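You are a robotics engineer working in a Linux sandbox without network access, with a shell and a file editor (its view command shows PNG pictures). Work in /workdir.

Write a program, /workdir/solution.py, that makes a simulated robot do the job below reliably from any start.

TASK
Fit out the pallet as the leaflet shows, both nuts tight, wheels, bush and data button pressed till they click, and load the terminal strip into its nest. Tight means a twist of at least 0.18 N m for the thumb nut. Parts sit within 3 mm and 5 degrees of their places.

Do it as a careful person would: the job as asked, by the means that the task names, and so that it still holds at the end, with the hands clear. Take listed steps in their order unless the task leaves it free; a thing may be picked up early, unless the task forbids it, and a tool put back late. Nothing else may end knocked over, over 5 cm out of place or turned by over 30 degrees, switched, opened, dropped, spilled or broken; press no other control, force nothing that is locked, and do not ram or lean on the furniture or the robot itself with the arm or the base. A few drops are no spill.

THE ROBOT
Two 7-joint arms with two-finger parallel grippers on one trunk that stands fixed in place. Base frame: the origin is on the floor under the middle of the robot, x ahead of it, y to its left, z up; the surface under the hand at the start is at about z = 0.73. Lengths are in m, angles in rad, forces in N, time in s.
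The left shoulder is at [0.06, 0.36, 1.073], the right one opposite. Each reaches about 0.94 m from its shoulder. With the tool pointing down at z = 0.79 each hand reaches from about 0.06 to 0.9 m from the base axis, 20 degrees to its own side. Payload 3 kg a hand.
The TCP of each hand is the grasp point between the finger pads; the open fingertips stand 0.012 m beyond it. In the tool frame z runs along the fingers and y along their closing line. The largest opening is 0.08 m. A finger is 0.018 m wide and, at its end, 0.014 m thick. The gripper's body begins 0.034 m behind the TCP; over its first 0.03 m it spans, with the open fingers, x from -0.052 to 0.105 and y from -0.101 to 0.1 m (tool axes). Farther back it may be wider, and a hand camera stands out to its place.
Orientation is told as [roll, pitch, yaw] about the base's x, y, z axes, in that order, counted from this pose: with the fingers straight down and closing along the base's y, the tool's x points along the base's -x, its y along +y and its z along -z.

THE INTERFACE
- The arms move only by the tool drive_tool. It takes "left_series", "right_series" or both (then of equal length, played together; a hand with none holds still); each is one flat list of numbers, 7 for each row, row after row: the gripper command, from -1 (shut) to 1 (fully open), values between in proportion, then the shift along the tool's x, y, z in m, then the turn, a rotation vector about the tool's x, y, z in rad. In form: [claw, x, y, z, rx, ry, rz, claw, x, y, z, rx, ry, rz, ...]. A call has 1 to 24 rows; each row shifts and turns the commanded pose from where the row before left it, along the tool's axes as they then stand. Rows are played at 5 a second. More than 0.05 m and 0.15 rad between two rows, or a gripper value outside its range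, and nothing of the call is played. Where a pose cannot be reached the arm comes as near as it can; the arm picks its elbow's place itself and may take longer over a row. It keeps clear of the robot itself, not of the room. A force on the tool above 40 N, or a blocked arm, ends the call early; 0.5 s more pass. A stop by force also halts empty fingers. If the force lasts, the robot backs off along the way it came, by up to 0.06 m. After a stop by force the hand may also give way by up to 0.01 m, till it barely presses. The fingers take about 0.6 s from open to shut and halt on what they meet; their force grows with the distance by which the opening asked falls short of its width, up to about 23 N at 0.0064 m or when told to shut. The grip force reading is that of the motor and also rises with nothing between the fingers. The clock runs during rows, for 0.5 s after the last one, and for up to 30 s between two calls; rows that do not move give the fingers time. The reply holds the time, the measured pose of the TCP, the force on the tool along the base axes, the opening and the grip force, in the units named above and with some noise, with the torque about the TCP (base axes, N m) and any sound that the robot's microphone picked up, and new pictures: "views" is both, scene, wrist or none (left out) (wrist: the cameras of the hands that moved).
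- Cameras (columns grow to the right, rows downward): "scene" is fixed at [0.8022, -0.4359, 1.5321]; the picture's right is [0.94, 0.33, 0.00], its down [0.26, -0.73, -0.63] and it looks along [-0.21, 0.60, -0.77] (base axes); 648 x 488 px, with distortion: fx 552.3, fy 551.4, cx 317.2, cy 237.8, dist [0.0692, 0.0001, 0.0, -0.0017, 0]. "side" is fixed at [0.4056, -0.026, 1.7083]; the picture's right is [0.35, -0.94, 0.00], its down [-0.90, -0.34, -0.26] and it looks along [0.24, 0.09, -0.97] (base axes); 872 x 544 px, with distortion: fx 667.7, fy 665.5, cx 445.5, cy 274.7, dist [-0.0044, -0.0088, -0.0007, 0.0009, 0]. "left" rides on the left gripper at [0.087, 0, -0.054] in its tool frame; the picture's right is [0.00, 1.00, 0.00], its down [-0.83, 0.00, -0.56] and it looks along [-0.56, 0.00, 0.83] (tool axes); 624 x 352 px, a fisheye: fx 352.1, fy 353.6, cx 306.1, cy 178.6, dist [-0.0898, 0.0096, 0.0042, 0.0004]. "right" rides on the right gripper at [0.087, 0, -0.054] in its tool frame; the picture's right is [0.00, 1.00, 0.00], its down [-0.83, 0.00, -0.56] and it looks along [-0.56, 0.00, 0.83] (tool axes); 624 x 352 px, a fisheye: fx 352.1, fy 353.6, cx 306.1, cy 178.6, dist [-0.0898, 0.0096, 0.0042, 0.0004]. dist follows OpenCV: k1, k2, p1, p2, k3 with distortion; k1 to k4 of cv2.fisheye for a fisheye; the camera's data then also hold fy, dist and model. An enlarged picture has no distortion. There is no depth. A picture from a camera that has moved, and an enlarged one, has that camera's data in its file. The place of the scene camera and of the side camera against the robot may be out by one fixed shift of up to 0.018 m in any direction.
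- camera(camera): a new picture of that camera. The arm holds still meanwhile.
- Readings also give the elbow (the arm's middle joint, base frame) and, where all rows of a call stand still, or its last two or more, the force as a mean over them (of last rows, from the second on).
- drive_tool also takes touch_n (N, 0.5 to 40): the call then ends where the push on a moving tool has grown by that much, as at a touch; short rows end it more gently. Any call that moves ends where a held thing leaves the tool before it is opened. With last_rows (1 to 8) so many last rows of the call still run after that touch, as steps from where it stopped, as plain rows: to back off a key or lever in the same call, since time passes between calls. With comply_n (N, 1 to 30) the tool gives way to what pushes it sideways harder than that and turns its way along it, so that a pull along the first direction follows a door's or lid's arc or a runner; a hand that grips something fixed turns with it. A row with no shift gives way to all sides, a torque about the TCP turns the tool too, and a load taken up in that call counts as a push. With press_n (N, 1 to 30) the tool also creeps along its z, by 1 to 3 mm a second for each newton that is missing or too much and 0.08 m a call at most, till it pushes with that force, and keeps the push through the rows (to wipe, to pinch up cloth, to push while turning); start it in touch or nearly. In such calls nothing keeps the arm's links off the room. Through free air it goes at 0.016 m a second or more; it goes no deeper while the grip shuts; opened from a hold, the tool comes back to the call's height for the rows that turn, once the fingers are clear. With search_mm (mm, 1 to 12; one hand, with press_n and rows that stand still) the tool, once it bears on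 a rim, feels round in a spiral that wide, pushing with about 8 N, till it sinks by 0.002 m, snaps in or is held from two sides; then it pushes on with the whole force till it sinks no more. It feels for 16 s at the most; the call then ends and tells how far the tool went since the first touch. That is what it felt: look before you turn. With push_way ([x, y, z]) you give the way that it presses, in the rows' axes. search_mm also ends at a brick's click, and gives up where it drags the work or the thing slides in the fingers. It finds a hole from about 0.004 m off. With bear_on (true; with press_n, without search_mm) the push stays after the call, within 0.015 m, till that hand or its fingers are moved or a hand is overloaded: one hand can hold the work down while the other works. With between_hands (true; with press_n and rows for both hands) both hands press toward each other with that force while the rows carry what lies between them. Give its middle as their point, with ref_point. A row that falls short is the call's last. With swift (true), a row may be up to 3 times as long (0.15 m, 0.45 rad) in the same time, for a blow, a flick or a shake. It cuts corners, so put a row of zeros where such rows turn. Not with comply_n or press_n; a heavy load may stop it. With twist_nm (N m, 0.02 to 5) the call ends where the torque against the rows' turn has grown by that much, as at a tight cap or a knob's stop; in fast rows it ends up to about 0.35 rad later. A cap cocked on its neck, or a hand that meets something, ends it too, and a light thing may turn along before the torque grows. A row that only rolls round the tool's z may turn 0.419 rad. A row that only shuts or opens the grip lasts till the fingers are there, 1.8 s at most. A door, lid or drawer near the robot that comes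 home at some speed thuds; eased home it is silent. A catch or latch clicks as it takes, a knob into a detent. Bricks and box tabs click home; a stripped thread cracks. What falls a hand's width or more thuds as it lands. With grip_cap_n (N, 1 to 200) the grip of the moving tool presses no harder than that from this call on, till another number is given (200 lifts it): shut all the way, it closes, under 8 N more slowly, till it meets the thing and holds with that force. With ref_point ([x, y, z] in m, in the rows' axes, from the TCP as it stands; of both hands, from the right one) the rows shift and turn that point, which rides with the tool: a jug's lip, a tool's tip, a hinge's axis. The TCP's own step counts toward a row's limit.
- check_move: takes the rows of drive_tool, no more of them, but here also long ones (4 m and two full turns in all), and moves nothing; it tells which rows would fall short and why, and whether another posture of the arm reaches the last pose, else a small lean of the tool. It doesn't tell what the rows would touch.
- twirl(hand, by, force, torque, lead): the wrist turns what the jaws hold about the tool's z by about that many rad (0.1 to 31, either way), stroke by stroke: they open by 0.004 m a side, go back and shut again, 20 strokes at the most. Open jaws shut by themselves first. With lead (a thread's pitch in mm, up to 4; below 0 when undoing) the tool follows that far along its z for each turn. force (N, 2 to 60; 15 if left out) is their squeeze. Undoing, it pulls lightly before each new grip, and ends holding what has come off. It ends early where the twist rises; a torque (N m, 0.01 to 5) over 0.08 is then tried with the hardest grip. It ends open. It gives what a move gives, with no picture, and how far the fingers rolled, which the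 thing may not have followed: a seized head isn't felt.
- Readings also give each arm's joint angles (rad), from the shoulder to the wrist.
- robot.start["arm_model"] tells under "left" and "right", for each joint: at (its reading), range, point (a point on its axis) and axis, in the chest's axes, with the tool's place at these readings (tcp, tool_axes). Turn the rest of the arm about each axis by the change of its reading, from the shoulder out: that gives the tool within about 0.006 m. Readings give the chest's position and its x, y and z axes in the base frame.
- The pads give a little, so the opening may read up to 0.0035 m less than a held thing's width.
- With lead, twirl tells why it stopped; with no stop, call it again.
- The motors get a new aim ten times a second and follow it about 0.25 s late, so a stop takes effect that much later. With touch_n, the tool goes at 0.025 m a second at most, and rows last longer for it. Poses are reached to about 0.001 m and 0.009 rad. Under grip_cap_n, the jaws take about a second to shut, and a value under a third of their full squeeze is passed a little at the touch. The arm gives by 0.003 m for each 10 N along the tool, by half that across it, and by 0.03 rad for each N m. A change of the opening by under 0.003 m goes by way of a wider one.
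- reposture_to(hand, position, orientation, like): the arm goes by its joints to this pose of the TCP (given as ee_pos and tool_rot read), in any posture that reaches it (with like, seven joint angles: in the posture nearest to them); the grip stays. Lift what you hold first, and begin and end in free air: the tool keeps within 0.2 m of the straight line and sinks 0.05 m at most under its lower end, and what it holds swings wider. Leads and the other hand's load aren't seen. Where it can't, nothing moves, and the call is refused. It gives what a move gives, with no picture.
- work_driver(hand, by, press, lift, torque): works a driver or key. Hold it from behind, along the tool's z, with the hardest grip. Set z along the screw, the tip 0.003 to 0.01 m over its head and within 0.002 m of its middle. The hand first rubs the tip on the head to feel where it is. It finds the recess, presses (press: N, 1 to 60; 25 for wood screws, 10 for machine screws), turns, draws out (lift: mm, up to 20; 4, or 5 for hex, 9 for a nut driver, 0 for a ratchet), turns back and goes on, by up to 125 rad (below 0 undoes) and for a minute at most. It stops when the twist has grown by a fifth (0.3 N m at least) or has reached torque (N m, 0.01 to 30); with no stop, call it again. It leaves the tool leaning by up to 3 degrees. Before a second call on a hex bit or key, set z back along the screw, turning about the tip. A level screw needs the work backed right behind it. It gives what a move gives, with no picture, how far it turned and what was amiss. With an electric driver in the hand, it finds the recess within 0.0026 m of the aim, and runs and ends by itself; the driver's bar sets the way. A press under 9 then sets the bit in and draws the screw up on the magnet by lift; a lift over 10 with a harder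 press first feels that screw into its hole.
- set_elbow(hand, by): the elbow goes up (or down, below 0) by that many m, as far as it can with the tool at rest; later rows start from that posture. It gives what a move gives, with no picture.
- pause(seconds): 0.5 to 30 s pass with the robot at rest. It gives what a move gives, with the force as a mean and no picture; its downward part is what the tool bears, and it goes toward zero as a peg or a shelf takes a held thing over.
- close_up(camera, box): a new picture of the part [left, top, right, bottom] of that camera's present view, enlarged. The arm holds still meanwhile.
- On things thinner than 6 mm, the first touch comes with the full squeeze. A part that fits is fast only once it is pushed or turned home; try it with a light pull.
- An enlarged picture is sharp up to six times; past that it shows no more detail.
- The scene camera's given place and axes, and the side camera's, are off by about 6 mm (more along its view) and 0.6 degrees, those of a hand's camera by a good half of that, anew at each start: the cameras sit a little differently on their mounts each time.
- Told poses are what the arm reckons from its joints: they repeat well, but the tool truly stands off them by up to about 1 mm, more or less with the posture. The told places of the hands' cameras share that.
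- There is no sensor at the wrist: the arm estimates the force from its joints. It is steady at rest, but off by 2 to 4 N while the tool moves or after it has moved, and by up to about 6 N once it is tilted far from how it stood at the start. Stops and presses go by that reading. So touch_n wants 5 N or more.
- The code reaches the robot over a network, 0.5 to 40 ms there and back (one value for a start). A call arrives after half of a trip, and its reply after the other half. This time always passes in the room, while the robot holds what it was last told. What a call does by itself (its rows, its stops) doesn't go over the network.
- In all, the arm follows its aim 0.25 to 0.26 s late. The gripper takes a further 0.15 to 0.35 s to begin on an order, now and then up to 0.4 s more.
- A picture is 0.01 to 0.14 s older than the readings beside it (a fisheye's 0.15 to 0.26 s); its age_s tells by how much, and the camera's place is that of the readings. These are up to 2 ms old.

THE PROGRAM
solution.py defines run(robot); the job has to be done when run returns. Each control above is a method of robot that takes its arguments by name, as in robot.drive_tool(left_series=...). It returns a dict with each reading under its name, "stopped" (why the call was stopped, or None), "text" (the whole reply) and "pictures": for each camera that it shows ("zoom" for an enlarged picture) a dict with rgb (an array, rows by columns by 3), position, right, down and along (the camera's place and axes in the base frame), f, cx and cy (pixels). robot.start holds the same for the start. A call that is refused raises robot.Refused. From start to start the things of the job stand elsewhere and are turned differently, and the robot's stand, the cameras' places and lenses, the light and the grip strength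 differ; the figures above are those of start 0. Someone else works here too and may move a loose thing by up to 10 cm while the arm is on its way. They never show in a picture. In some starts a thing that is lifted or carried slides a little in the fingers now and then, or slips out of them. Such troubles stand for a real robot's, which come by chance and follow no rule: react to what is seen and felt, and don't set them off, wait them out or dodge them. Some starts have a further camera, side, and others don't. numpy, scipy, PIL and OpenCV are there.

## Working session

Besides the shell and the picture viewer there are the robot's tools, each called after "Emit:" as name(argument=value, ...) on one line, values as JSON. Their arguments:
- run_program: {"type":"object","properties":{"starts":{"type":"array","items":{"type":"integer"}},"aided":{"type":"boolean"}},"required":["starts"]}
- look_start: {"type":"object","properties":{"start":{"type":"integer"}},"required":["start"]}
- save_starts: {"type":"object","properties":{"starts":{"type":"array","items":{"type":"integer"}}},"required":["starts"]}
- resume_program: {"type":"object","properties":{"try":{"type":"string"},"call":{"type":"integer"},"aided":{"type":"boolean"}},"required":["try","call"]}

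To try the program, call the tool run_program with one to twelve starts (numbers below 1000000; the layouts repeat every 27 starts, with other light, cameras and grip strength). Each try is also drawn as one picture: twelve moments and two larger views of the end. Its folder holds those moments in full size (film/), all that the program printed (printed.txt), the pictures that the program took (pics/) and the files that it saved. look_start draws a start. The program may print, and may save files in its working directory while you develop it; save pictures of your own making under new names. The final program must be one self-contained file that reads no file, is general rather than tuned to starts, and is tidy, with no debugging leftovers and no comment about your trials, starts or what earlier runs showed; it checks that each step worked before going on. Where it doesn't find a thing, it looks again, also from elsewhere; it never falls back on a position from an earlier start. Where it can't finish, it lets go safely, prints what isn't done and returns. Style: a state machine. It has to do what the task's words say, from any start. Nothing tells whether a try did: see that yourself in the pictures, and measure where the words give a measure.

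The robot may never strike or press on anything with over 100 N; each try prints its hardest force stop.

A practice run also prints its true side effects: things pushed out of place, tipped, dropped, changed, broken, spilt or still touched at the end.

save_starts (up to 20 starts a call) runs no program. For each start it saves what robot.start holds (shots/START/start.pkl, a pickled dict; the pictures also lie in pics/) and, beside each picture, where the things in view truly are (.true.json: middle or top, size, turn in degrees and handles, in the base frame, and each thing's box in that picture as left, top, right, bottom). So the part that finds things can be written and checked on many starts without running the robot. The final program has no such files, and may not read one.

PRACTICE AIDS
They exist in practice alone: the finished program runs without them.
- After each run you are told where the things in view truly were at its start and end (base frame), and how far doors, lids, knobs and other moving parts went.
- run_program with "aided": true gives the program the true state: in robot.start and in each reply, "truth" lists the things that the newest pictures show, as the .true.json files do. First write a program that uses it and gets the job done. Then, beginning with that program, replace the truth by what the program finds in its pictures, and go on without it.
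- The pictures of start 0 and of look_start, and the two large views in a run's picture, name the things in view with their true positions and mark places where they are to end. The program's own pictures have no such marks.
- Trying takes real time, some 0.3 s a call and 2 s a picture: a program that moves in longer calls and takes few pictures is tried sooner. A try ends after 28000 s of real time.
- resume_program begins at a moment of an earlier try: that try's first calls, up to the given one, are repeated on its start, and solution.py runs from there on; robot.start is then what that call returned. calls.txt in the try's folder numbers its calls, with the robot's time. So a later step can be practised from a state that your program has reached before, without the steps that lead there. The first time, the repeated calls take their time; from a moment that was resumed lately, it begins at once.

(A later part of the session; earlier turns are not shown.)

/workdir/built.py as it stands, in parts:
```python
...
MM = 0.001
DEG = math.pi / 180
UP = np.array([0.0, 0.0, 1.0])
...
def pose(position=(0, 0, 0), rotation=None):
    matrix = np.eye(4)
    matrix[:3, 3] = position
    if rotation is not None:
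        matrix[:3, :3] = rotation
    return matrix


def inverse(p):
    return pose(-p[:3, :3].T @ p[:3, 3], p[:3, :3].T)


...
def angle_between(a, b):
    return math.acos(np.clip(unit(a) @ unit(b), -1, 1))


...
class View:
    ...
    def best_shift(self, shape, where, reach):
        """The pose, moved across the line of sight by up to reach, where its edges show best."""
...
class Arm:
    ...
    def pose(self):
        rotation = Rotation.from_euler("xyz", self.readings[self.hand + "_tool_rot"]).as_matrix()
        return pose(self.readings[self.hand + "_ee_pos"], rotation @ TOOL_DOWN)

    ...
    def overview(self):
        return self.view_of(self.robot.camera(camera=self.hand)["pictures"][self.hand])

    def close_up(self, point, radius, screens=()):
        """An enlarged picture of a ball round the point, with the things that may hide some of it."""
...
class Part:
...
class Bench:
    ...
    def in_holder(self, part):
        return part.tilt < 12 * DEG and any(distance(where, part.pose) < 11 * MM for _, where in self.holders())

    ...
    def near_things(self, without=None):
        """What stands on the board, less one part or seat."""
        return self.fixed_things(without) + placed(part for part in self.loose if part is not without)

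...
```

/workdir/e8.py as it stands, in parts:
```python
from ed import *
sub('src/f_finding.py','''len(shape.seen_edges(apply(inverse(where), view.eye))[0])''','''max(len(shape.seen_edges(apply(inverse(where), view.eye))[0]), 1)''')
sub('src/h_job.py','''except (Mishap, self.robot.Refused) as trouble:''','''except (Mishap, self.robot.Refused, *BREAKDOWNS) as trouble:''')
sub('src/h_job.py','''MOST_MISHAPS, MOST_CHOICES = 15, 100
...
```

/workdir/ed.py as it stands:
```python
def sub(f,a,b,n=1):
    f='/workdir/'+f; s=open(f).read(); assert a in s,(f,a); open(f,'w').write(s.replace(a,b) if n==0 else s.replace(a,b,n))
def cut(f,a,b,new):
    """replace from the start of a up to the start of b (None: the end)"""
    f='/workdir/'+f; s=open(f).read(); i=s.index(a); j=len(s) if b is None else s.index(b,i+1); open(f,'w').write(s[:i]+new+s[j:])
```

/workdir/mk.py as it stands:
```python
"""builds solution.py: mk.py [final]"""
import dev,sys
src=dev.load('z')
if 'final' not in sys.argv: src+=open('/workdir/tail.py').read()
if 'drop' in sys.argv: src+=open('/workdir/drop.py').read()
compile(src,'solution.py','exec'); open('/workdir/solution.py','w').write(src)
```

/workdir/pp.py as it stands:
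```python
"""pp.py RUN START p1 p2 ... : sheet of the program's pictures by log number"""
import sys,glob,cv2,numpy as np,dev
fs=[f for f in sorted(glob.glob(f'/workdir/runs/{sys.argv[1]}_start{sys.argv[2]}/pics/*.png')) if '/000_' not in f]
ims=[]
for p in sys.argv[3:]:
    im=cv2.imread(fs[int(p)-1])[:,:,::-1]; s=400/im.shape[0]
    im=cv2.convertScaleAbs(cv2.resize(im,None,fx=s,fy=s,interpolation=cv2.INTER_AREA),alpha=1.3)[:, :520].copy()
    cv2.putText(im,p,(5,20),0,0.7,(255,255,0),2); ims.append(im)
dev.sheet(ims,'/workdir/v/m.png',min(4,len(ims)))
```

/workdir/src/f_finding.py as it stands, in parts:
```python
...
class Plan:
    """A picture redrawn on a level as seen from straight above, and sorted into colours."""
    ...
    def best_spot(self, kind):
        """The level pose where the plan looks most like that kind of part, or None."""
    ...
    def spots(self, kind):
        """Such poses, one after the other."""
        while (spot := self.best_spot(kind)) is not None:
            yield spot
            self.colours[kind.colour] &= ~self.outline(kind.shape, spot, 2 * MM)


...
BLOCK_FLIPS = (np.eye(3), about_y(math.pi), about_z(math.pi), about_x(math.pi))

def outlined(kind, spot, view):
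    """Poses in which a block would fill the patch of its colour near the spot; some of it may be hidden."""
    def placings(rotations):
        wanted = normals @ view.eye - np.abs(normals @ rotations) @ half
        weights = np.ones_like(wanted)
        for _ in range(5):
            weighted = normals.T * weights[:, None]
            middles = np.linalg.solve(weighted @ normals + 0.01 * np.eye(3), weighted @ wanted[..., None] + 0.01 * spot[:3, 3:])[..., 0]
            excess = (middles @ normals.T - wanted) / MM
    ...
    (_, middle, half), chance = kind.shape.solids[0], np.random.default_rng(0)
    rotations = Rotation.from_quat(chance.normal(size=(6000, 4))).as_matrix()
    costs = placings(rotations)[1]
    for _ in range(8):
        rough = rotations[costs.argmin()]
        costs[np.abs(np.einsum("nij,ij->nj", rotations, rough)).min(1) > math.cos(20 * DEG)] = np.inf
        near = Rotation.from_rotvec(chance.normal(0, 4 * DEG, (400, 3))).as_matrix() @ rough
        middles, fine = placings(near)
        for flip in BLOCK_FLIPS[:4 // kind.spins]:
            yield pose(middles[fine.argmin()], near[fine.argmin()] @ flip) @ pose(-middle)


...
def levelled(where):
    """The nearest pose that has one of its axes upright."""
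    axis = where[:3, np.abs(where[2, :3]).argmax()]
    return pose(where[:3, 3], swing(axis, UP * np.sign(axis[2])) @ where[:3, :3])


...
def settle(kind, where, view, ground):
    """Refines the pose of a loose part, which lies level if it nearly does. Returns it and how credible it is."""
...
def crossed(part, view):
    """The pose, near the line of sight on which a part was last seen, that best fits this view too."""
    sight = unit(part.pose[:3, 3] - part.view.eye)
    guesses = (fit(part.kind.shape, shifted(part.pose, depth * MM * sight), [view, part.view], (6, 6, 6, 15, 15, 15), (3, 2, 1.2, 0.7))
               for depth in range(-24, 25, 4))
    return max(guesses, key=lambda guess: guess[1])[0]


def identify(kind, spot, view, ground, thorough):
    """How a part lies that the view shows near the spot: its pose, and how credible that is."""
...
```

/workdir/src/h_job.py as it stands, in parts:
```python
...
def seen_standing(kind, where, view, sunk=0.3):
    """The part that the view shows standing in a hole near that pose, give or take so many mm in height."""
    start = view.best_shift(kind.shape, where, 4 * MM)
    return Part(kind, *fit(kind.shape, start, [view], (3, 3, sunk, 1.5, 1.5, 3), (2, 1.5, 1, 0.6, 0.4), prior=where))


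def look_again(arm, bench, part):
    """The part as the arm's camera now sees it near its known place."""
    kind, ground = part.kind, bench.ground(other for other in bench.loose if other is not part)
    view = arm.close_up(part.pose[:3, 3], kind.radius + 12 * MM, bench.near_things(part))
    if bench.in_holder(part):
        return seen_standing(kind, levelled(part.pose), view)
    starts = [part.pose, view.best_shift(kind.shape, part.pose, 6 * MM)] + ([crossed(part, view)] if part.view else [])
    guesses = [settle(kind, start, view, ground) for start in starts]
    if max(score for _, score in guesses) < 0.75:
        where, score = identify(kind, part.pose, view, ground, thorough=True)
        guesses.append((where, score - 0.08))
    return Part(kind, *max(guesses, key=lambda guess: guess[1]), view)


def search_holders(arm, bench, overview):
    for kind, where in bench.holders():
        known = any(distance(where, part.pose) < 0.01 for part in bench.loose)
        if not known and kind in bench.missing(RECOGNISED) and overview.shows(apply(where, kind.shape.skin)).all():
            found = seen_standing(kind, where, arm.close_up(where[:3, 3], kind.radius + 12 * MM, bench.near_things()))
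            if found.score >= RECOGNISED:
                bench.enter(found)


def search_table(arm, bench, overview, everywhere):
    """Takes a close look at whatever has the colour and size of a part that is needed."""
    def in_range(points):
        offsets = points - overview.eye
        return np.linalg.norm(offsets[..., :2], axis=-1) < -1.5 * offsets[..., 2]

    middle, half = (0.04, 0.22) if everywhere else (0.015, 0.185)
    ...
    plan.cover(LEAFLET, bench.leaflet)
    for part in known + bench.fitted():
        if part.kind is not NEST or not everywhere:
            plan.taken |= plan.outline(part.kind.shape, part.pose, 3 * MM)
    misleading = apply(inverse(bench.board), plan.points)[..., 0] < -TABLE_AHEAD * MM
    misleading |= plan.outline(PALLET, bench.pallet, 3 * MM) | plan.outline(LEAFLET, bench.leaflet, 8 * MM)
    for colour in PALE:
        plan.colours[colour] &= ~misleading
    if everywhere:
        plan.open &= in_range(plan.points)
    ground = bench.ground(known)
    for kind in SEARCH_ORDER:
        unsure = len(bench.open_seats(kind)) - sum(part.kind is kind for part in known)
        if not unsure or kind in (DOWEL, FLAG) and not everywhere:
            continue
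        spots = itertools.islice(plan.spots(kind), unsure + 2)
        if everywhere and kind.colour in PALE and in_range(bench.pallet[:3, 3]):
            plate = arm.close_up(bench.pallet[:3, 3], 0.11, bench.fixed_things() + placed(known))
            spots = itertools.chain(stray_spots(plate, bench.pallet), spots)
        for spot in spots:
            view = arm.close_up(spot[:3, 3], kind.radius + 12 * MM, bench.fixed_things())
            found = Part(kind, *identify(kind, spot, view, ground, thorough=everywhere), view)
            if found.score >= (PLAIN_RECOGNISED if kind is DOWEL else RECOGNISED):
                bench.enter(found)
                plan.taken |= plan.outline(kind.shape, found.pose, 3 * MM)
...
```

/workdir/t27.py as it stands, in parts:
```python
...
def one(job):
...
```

View /workdir/v/m1.png

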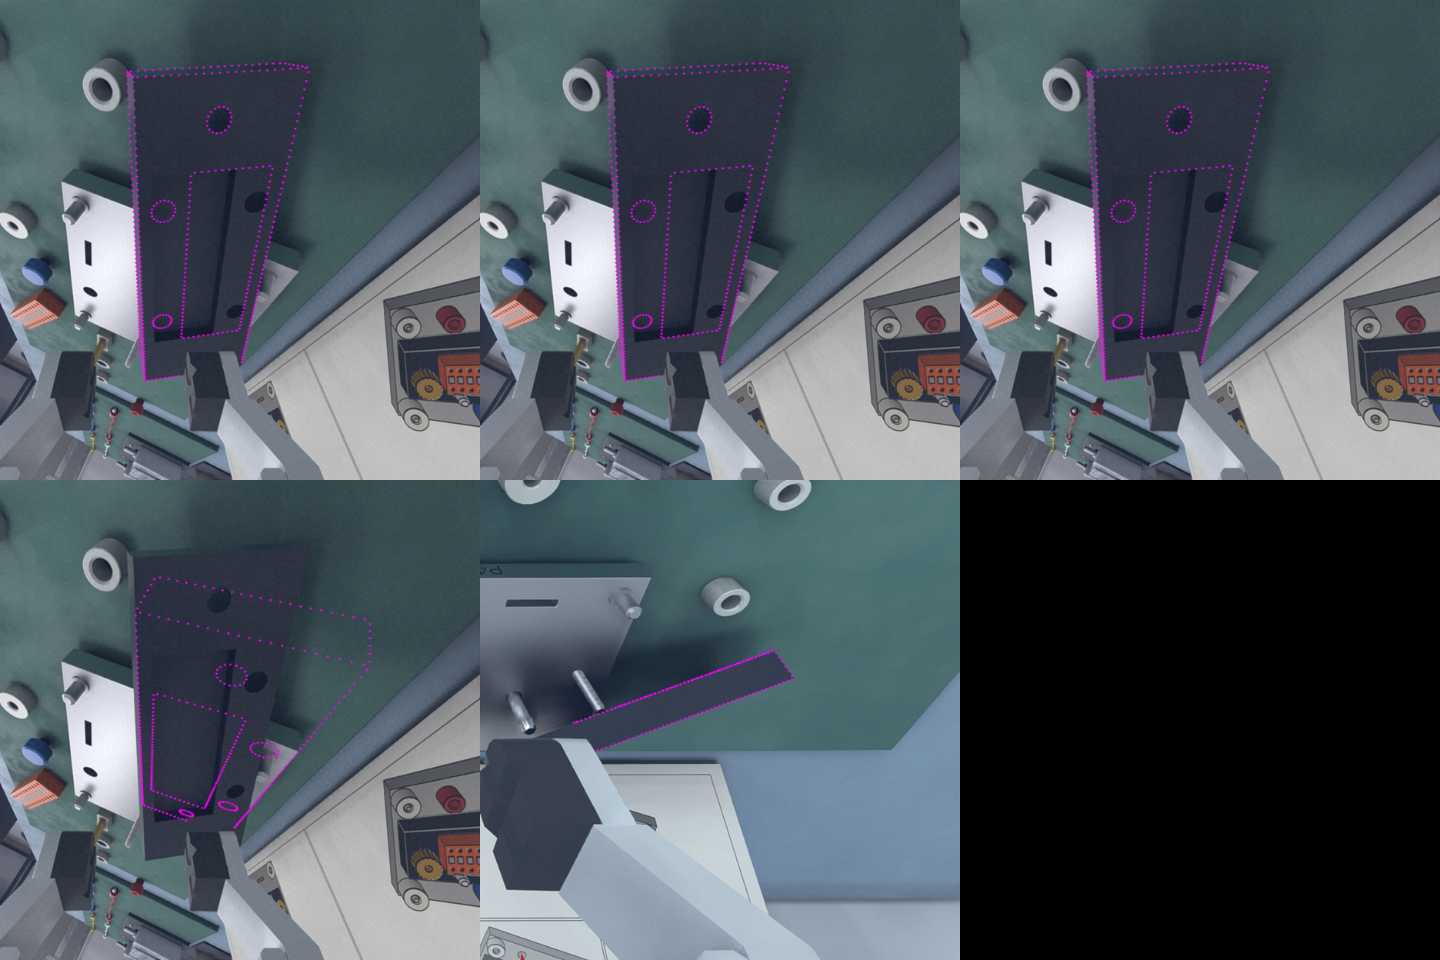

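View /workdir/v/m.png

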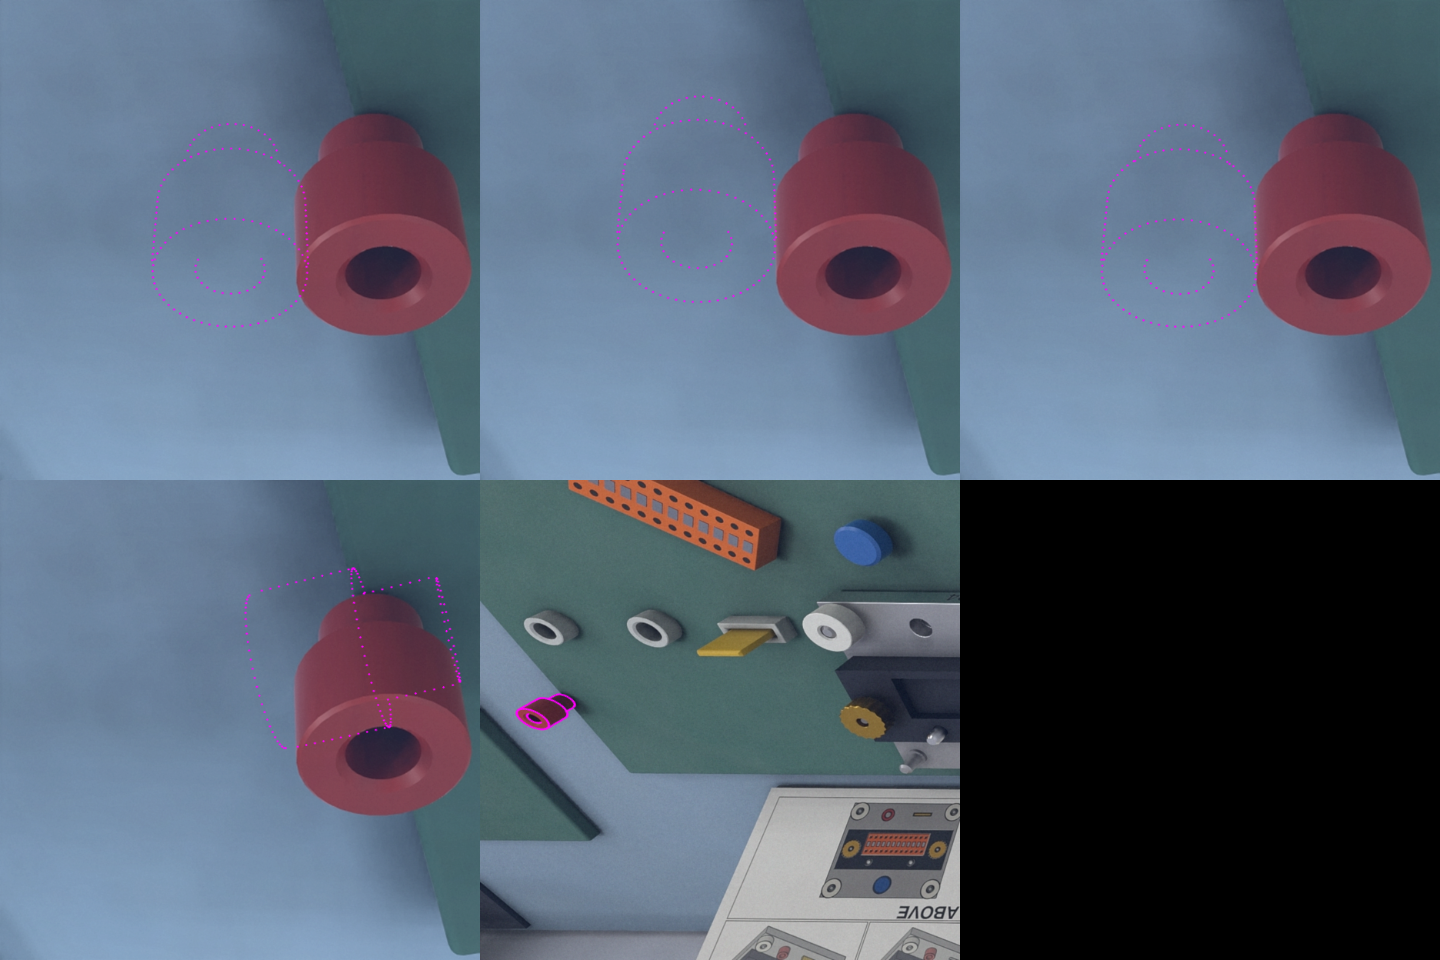

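```bash
cd /workdir && cat > e9.py <<'EOF'
from ed import *
sub('src/f_finding.py','''def outlined(kind, spot, view):''','''def flipped(kind, where):
    """The unlike poses in which a block fills the same space, beginning with that one."""
    middle = pose(kind.shape.solids[0][1])
    return [where @ middle @ pose(rotation=flip) @ inverse(middle) for flip in BLOCK_FLIPS[:4 // kind.spins]]


def outlined(kind, spot, view):''')
sub('src/f_finding.py','''        for flip in BLOCK_FLIPS[:4 // kind.spins]:
            yield pose(middles[fine.argmin()], near[fine.argmin()] @ flip) @ pose(-middle)
''','''        yield from flipped(kind, pose(middles[fine.argmin()], near[fine.argmin()]) @ pose(-middle))
''')
cut('src/h_job.py','def look_again(','def search_holders(','''def look_again(arm, bench, part):
    """The part as the arm's camera now sees it near its known place."""
    def best():
        return max(guesses, key=lambda guess: guess[1])

    def consider(guess, handicap):
        guesses.append((guess[0], guess[1] - handicap))

    kind, ground = part.kind, bench.ground(other for other in bench.loose if other is not part)
    view = arm.close_up(part.pose[:3, 3], kind.radius + 12 * MM, bench.near_things(part))
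    if bench.in_holder(part):
        return seen_standing(kind, levelled(part.pose), view)
    starts = [part.pose, view.best_shift(kind.shape, part.pose, 6 * MM)] + ([crossed(part, view)] if part.view else [])
    guesses = [settle(kind, start, view, ground) for start in starts]
    for start in flipped(kind, best()[0])[1:] if kind.large else ():
        consider(settle(kind, start, view, ground), 0.03)
    if best()[1] < 0.75:
        consider(identify(kind, part.pose, view, ground, thorough=True), 0.08)
    if best()[1] < 0.5:
        spot = Plan(view, part.pose[:3, 3], (kind.radius + 0.03,) * 2, MM).best_spot(kind)
        if spot is not None:
            consider(identify(kind, spot, view, ground, thorough=True), 0.08)
    return Part(kind, *best(), view)


''')
sub('src/h_job.py','''    def in_range(points):
        offsets = points - overview.eye
        return np.linalg.norm(offsets[..., :2], axis=-1) < -1.5 * offsets[..., 2]
''','''    def in_range(where):
        return angle_between(overview.eye - where[:3, 3], UP) < 55 * DEG
''')
sub('src/h_job.py','''    if everywhere:
        plan.open &= in_range(plan.points)
''','')
sub('src/h_job.py','itertools.islice(plan.spots(kind), unsure + 2)','itertools.islice(filter(in_range, plan.spots(kind)), unsure + 2)')
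sub('src/h_job.py','in_range(bench.pallet[:3, 3])','in_range(bench.pallet)')
sub('src/f_finding.py','''        while (spot := self.best_spot(kind)) is not None:
            yield spot
''','''        for _ in range(20):
            spot = self.best_spot(kind)
            if spot is None:
                return
            yield spot
''')
EOF
python e9.py; export OMP_NUM_THREADS=1; time python t27.py 034
```

```text
201
309 p143  strip prior e169 | old 0.69 e170 | new 0.74 e166 [ 775.5 -109.   758.9] tilt 89 yaw 174 3s d 6.0 179
309 p145  strip prior e1 | old 0.73 e6 | new 0.64 e1 [613.6 -71.1 754.7] tilt 90 yaw 157 2s d 6.8 174
309 p149  strip prior e2 | old 0.70 e2 | new 0.77 e7 [ 600.6 -134.2  785.3] tilt 85 yaw 119 2s d 7.8 175
309 p150  strip prior e2 | old 0.28 e1 | new 0.68 e1 [ 595.  -130.6  783.2] tilt 90 yaw 120 2s d 0.0 180
309 p158  strip prior e128 | old 0.77 e45 | new 0.55 e46 [573.  -78.4 755. ] tilt 90 yaw -7 2s d 1.4 0
309 p159  strip prior e45 | old 0.36 e21 | new 0.53 e3 [548.9 -37.2 742.1] tilt 18 yaw -5 5s d 24.0 72
309 p167  strip prior e13 | old 0.43 e14 | new 0.72 e3 [549.5 -37.7 742.2] tilt 160 yaw 175 3s d 14.4 110
309 p175  strip prior e13 | old 0.48 e12 | new 0.72 e3 [549.7 -37.4 742.2] tilt 161 yaw 175 3s d 11.3 109
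309 p176  strip prior e12 | old 0.27 e8 | new 0.73 e1 [550.7 -40.7 742.1] tilt 160 yaw 175 2s d 8.6 110
304 p126 bush prior e21 | old 0.17 e29 | new 0.83 e1 [ 761.6 -248.7  754.2] tilt 0 yaw 0 6s d 28.3 90
304 p134 bush prior e20 | old 0.17 e13 | new 0.88 e1 [ 760.9 -248.4  754.4] tilt 0 yaw 0 6s d 19.5 101
304 p142 bush prior e20 | old 0.16 e15 | new 0.86 e1 [ 760.9 -248.6  754.3] tilt 0 yaw 0 6s d 13.5 48
304 p150 bush prior e20 | old 0.14 e29 | new 0.85 e1 [ 761.2 -248.4  754.8] tilt 1 yaw -79 6s d 28.8 90
317 p60 dowel prior e1 | old 0.56 e10 | new 0.69 e1 [678.9 144.5 758. ] tilt 0 yaw 0 0s d 10.5 60
317 p63 dowel prior e5 | old 0.50 e4 | new 0.63 e7 [685.6 149.1 757.2] tilt 18 yaw -60 8s d 11.1 60
317 p92 dowel prior e116 | old 0.58 e115 | new 0.58 e115 [678.2 144.4 758. ] tilt 0 yaw 0 0s d 0.0 0
302 p157  strip prior e25 | old 0.17 e26 | new 0.17 e26 [789.6 -11.5 784.9] tilt 42 yaw 15 3s d 0.0 0
real	1m51.301s
user	3m25.529s
sys	0m0.487s
```

```bash
cd /workdir && export OMP_NUM_THREADS=1; python lg.py 034 317 | cut -c1-200 | head -60; python t28.py 034 302 157; cp v/m.png v/m1.png; python pp.py 034 317 60 63 92
```

```text
start317 gf ['32.6'] SURV wheR* PULL dowL <<109 DROP: DROPPED dowel 3/5 at [765.5  74.4 817.4] tilt 0.2 yaw -105.1>> RECO INSP SURV dowR dowR(19/40) dowR(9/55) dowR(25/35) <<157 APPROACH: the looks at
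prior [795.6 -23.  780.4] tilt 45 yaw 12 0.6562536358833313 truth [('terminal strip', [0.772, -0.028, 0.775])]
[795.6 -23.  780.4] tilt 45 yaw 12 -> [795.9 -23.7 780.7] tilt 46 yaw 12 0.1304638534784317 0.13046385 True
[788.3 -23.6 782.5] tilt 45 yaw 12 -> [788.1 -24.2 782.9] tilt 44 yaw 13 -0.09112679958343506 0.1588732 False
[789.9 -13.4 785.6] tilt 43 yaw 14 -> [789.6 -11.5 784.9] tilt 42 yaw 15 0.16509582102298737 0.16509582 True
id [798.6 -14.3 783.7] tilt 178 yaw -170 0.0450412541627884
```

View /workdir/v/m1.png

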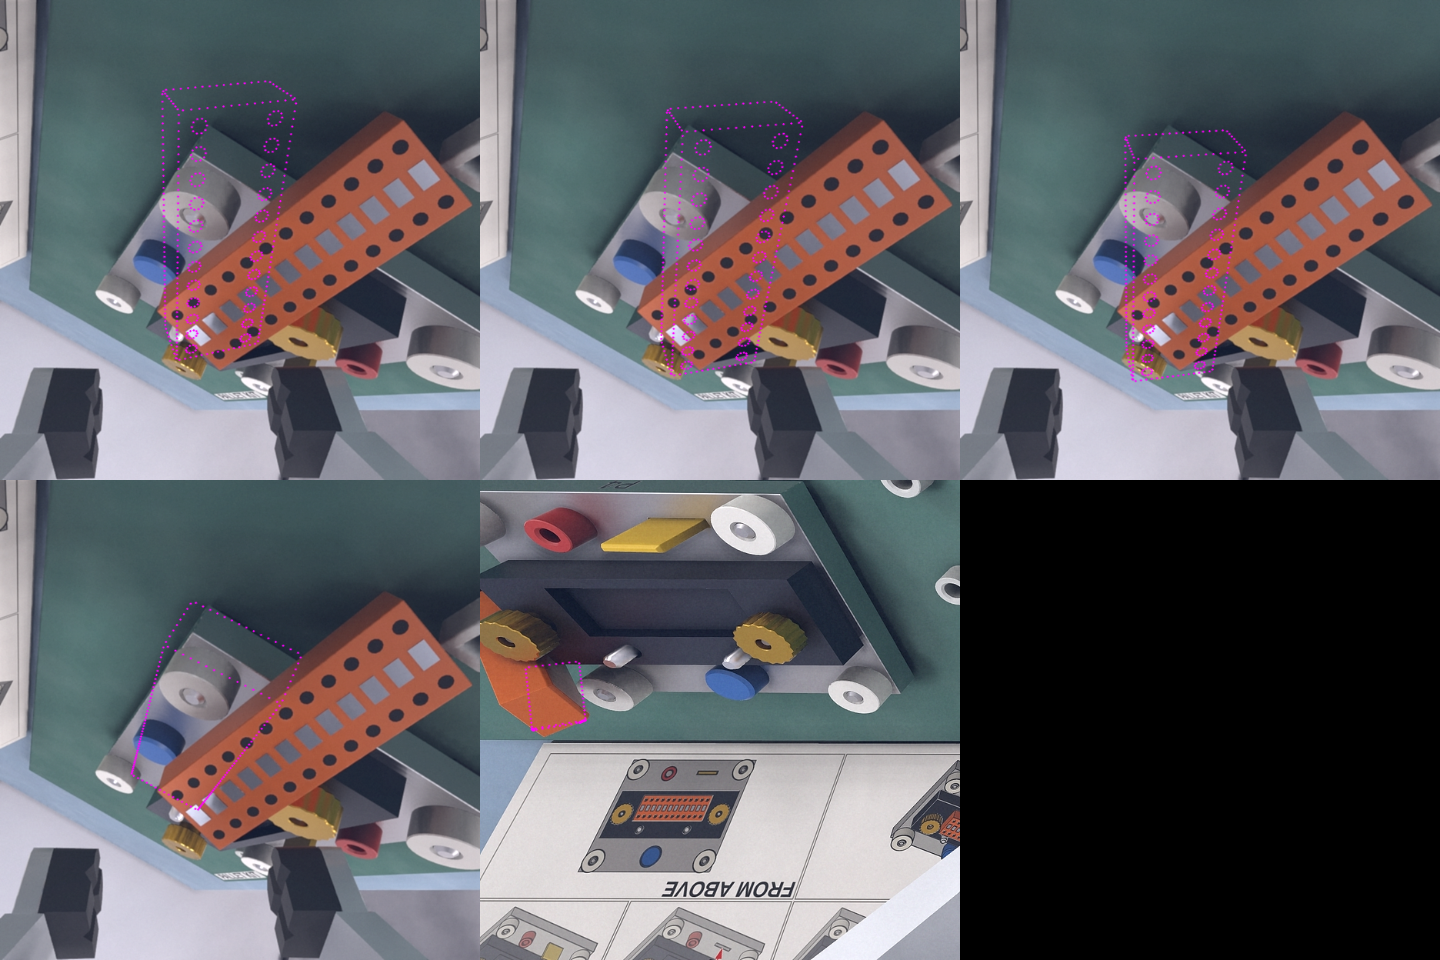

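View /workdir/v/m.png

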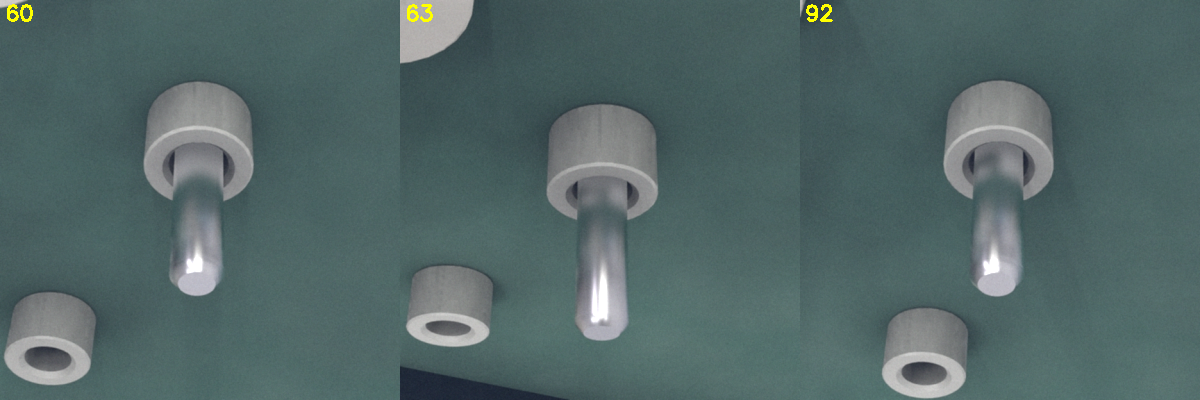

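```bash
cd /workdir && export OMP_NUM_THREADS=1; python mock.py 0.05 3 20 2>&1 | tail -8; python mk.py drop; rm -rf src_035; cp -r src src_035
```

```text
   reach carry right [667. -42. 792.] [-1000.] [-95.]
   reach carry right [671. -39. 792.] [-1000.] [-85.]
   reach carry right [674. -36. 793.] [-1000.] [-73.]
   reach carry right [678. -33. 793.] [-1000.] [-63.]
   reach carry right [682. -31. 797.] [-1000.] [-57.]
   reach carry right [685. -28. 798.] [-1000.] [-53.]
The pallet is fitted out.
20 sim 611s calls 343 swivels 9/40 elbow gap 37 lim 0.33 cpu 9s
```

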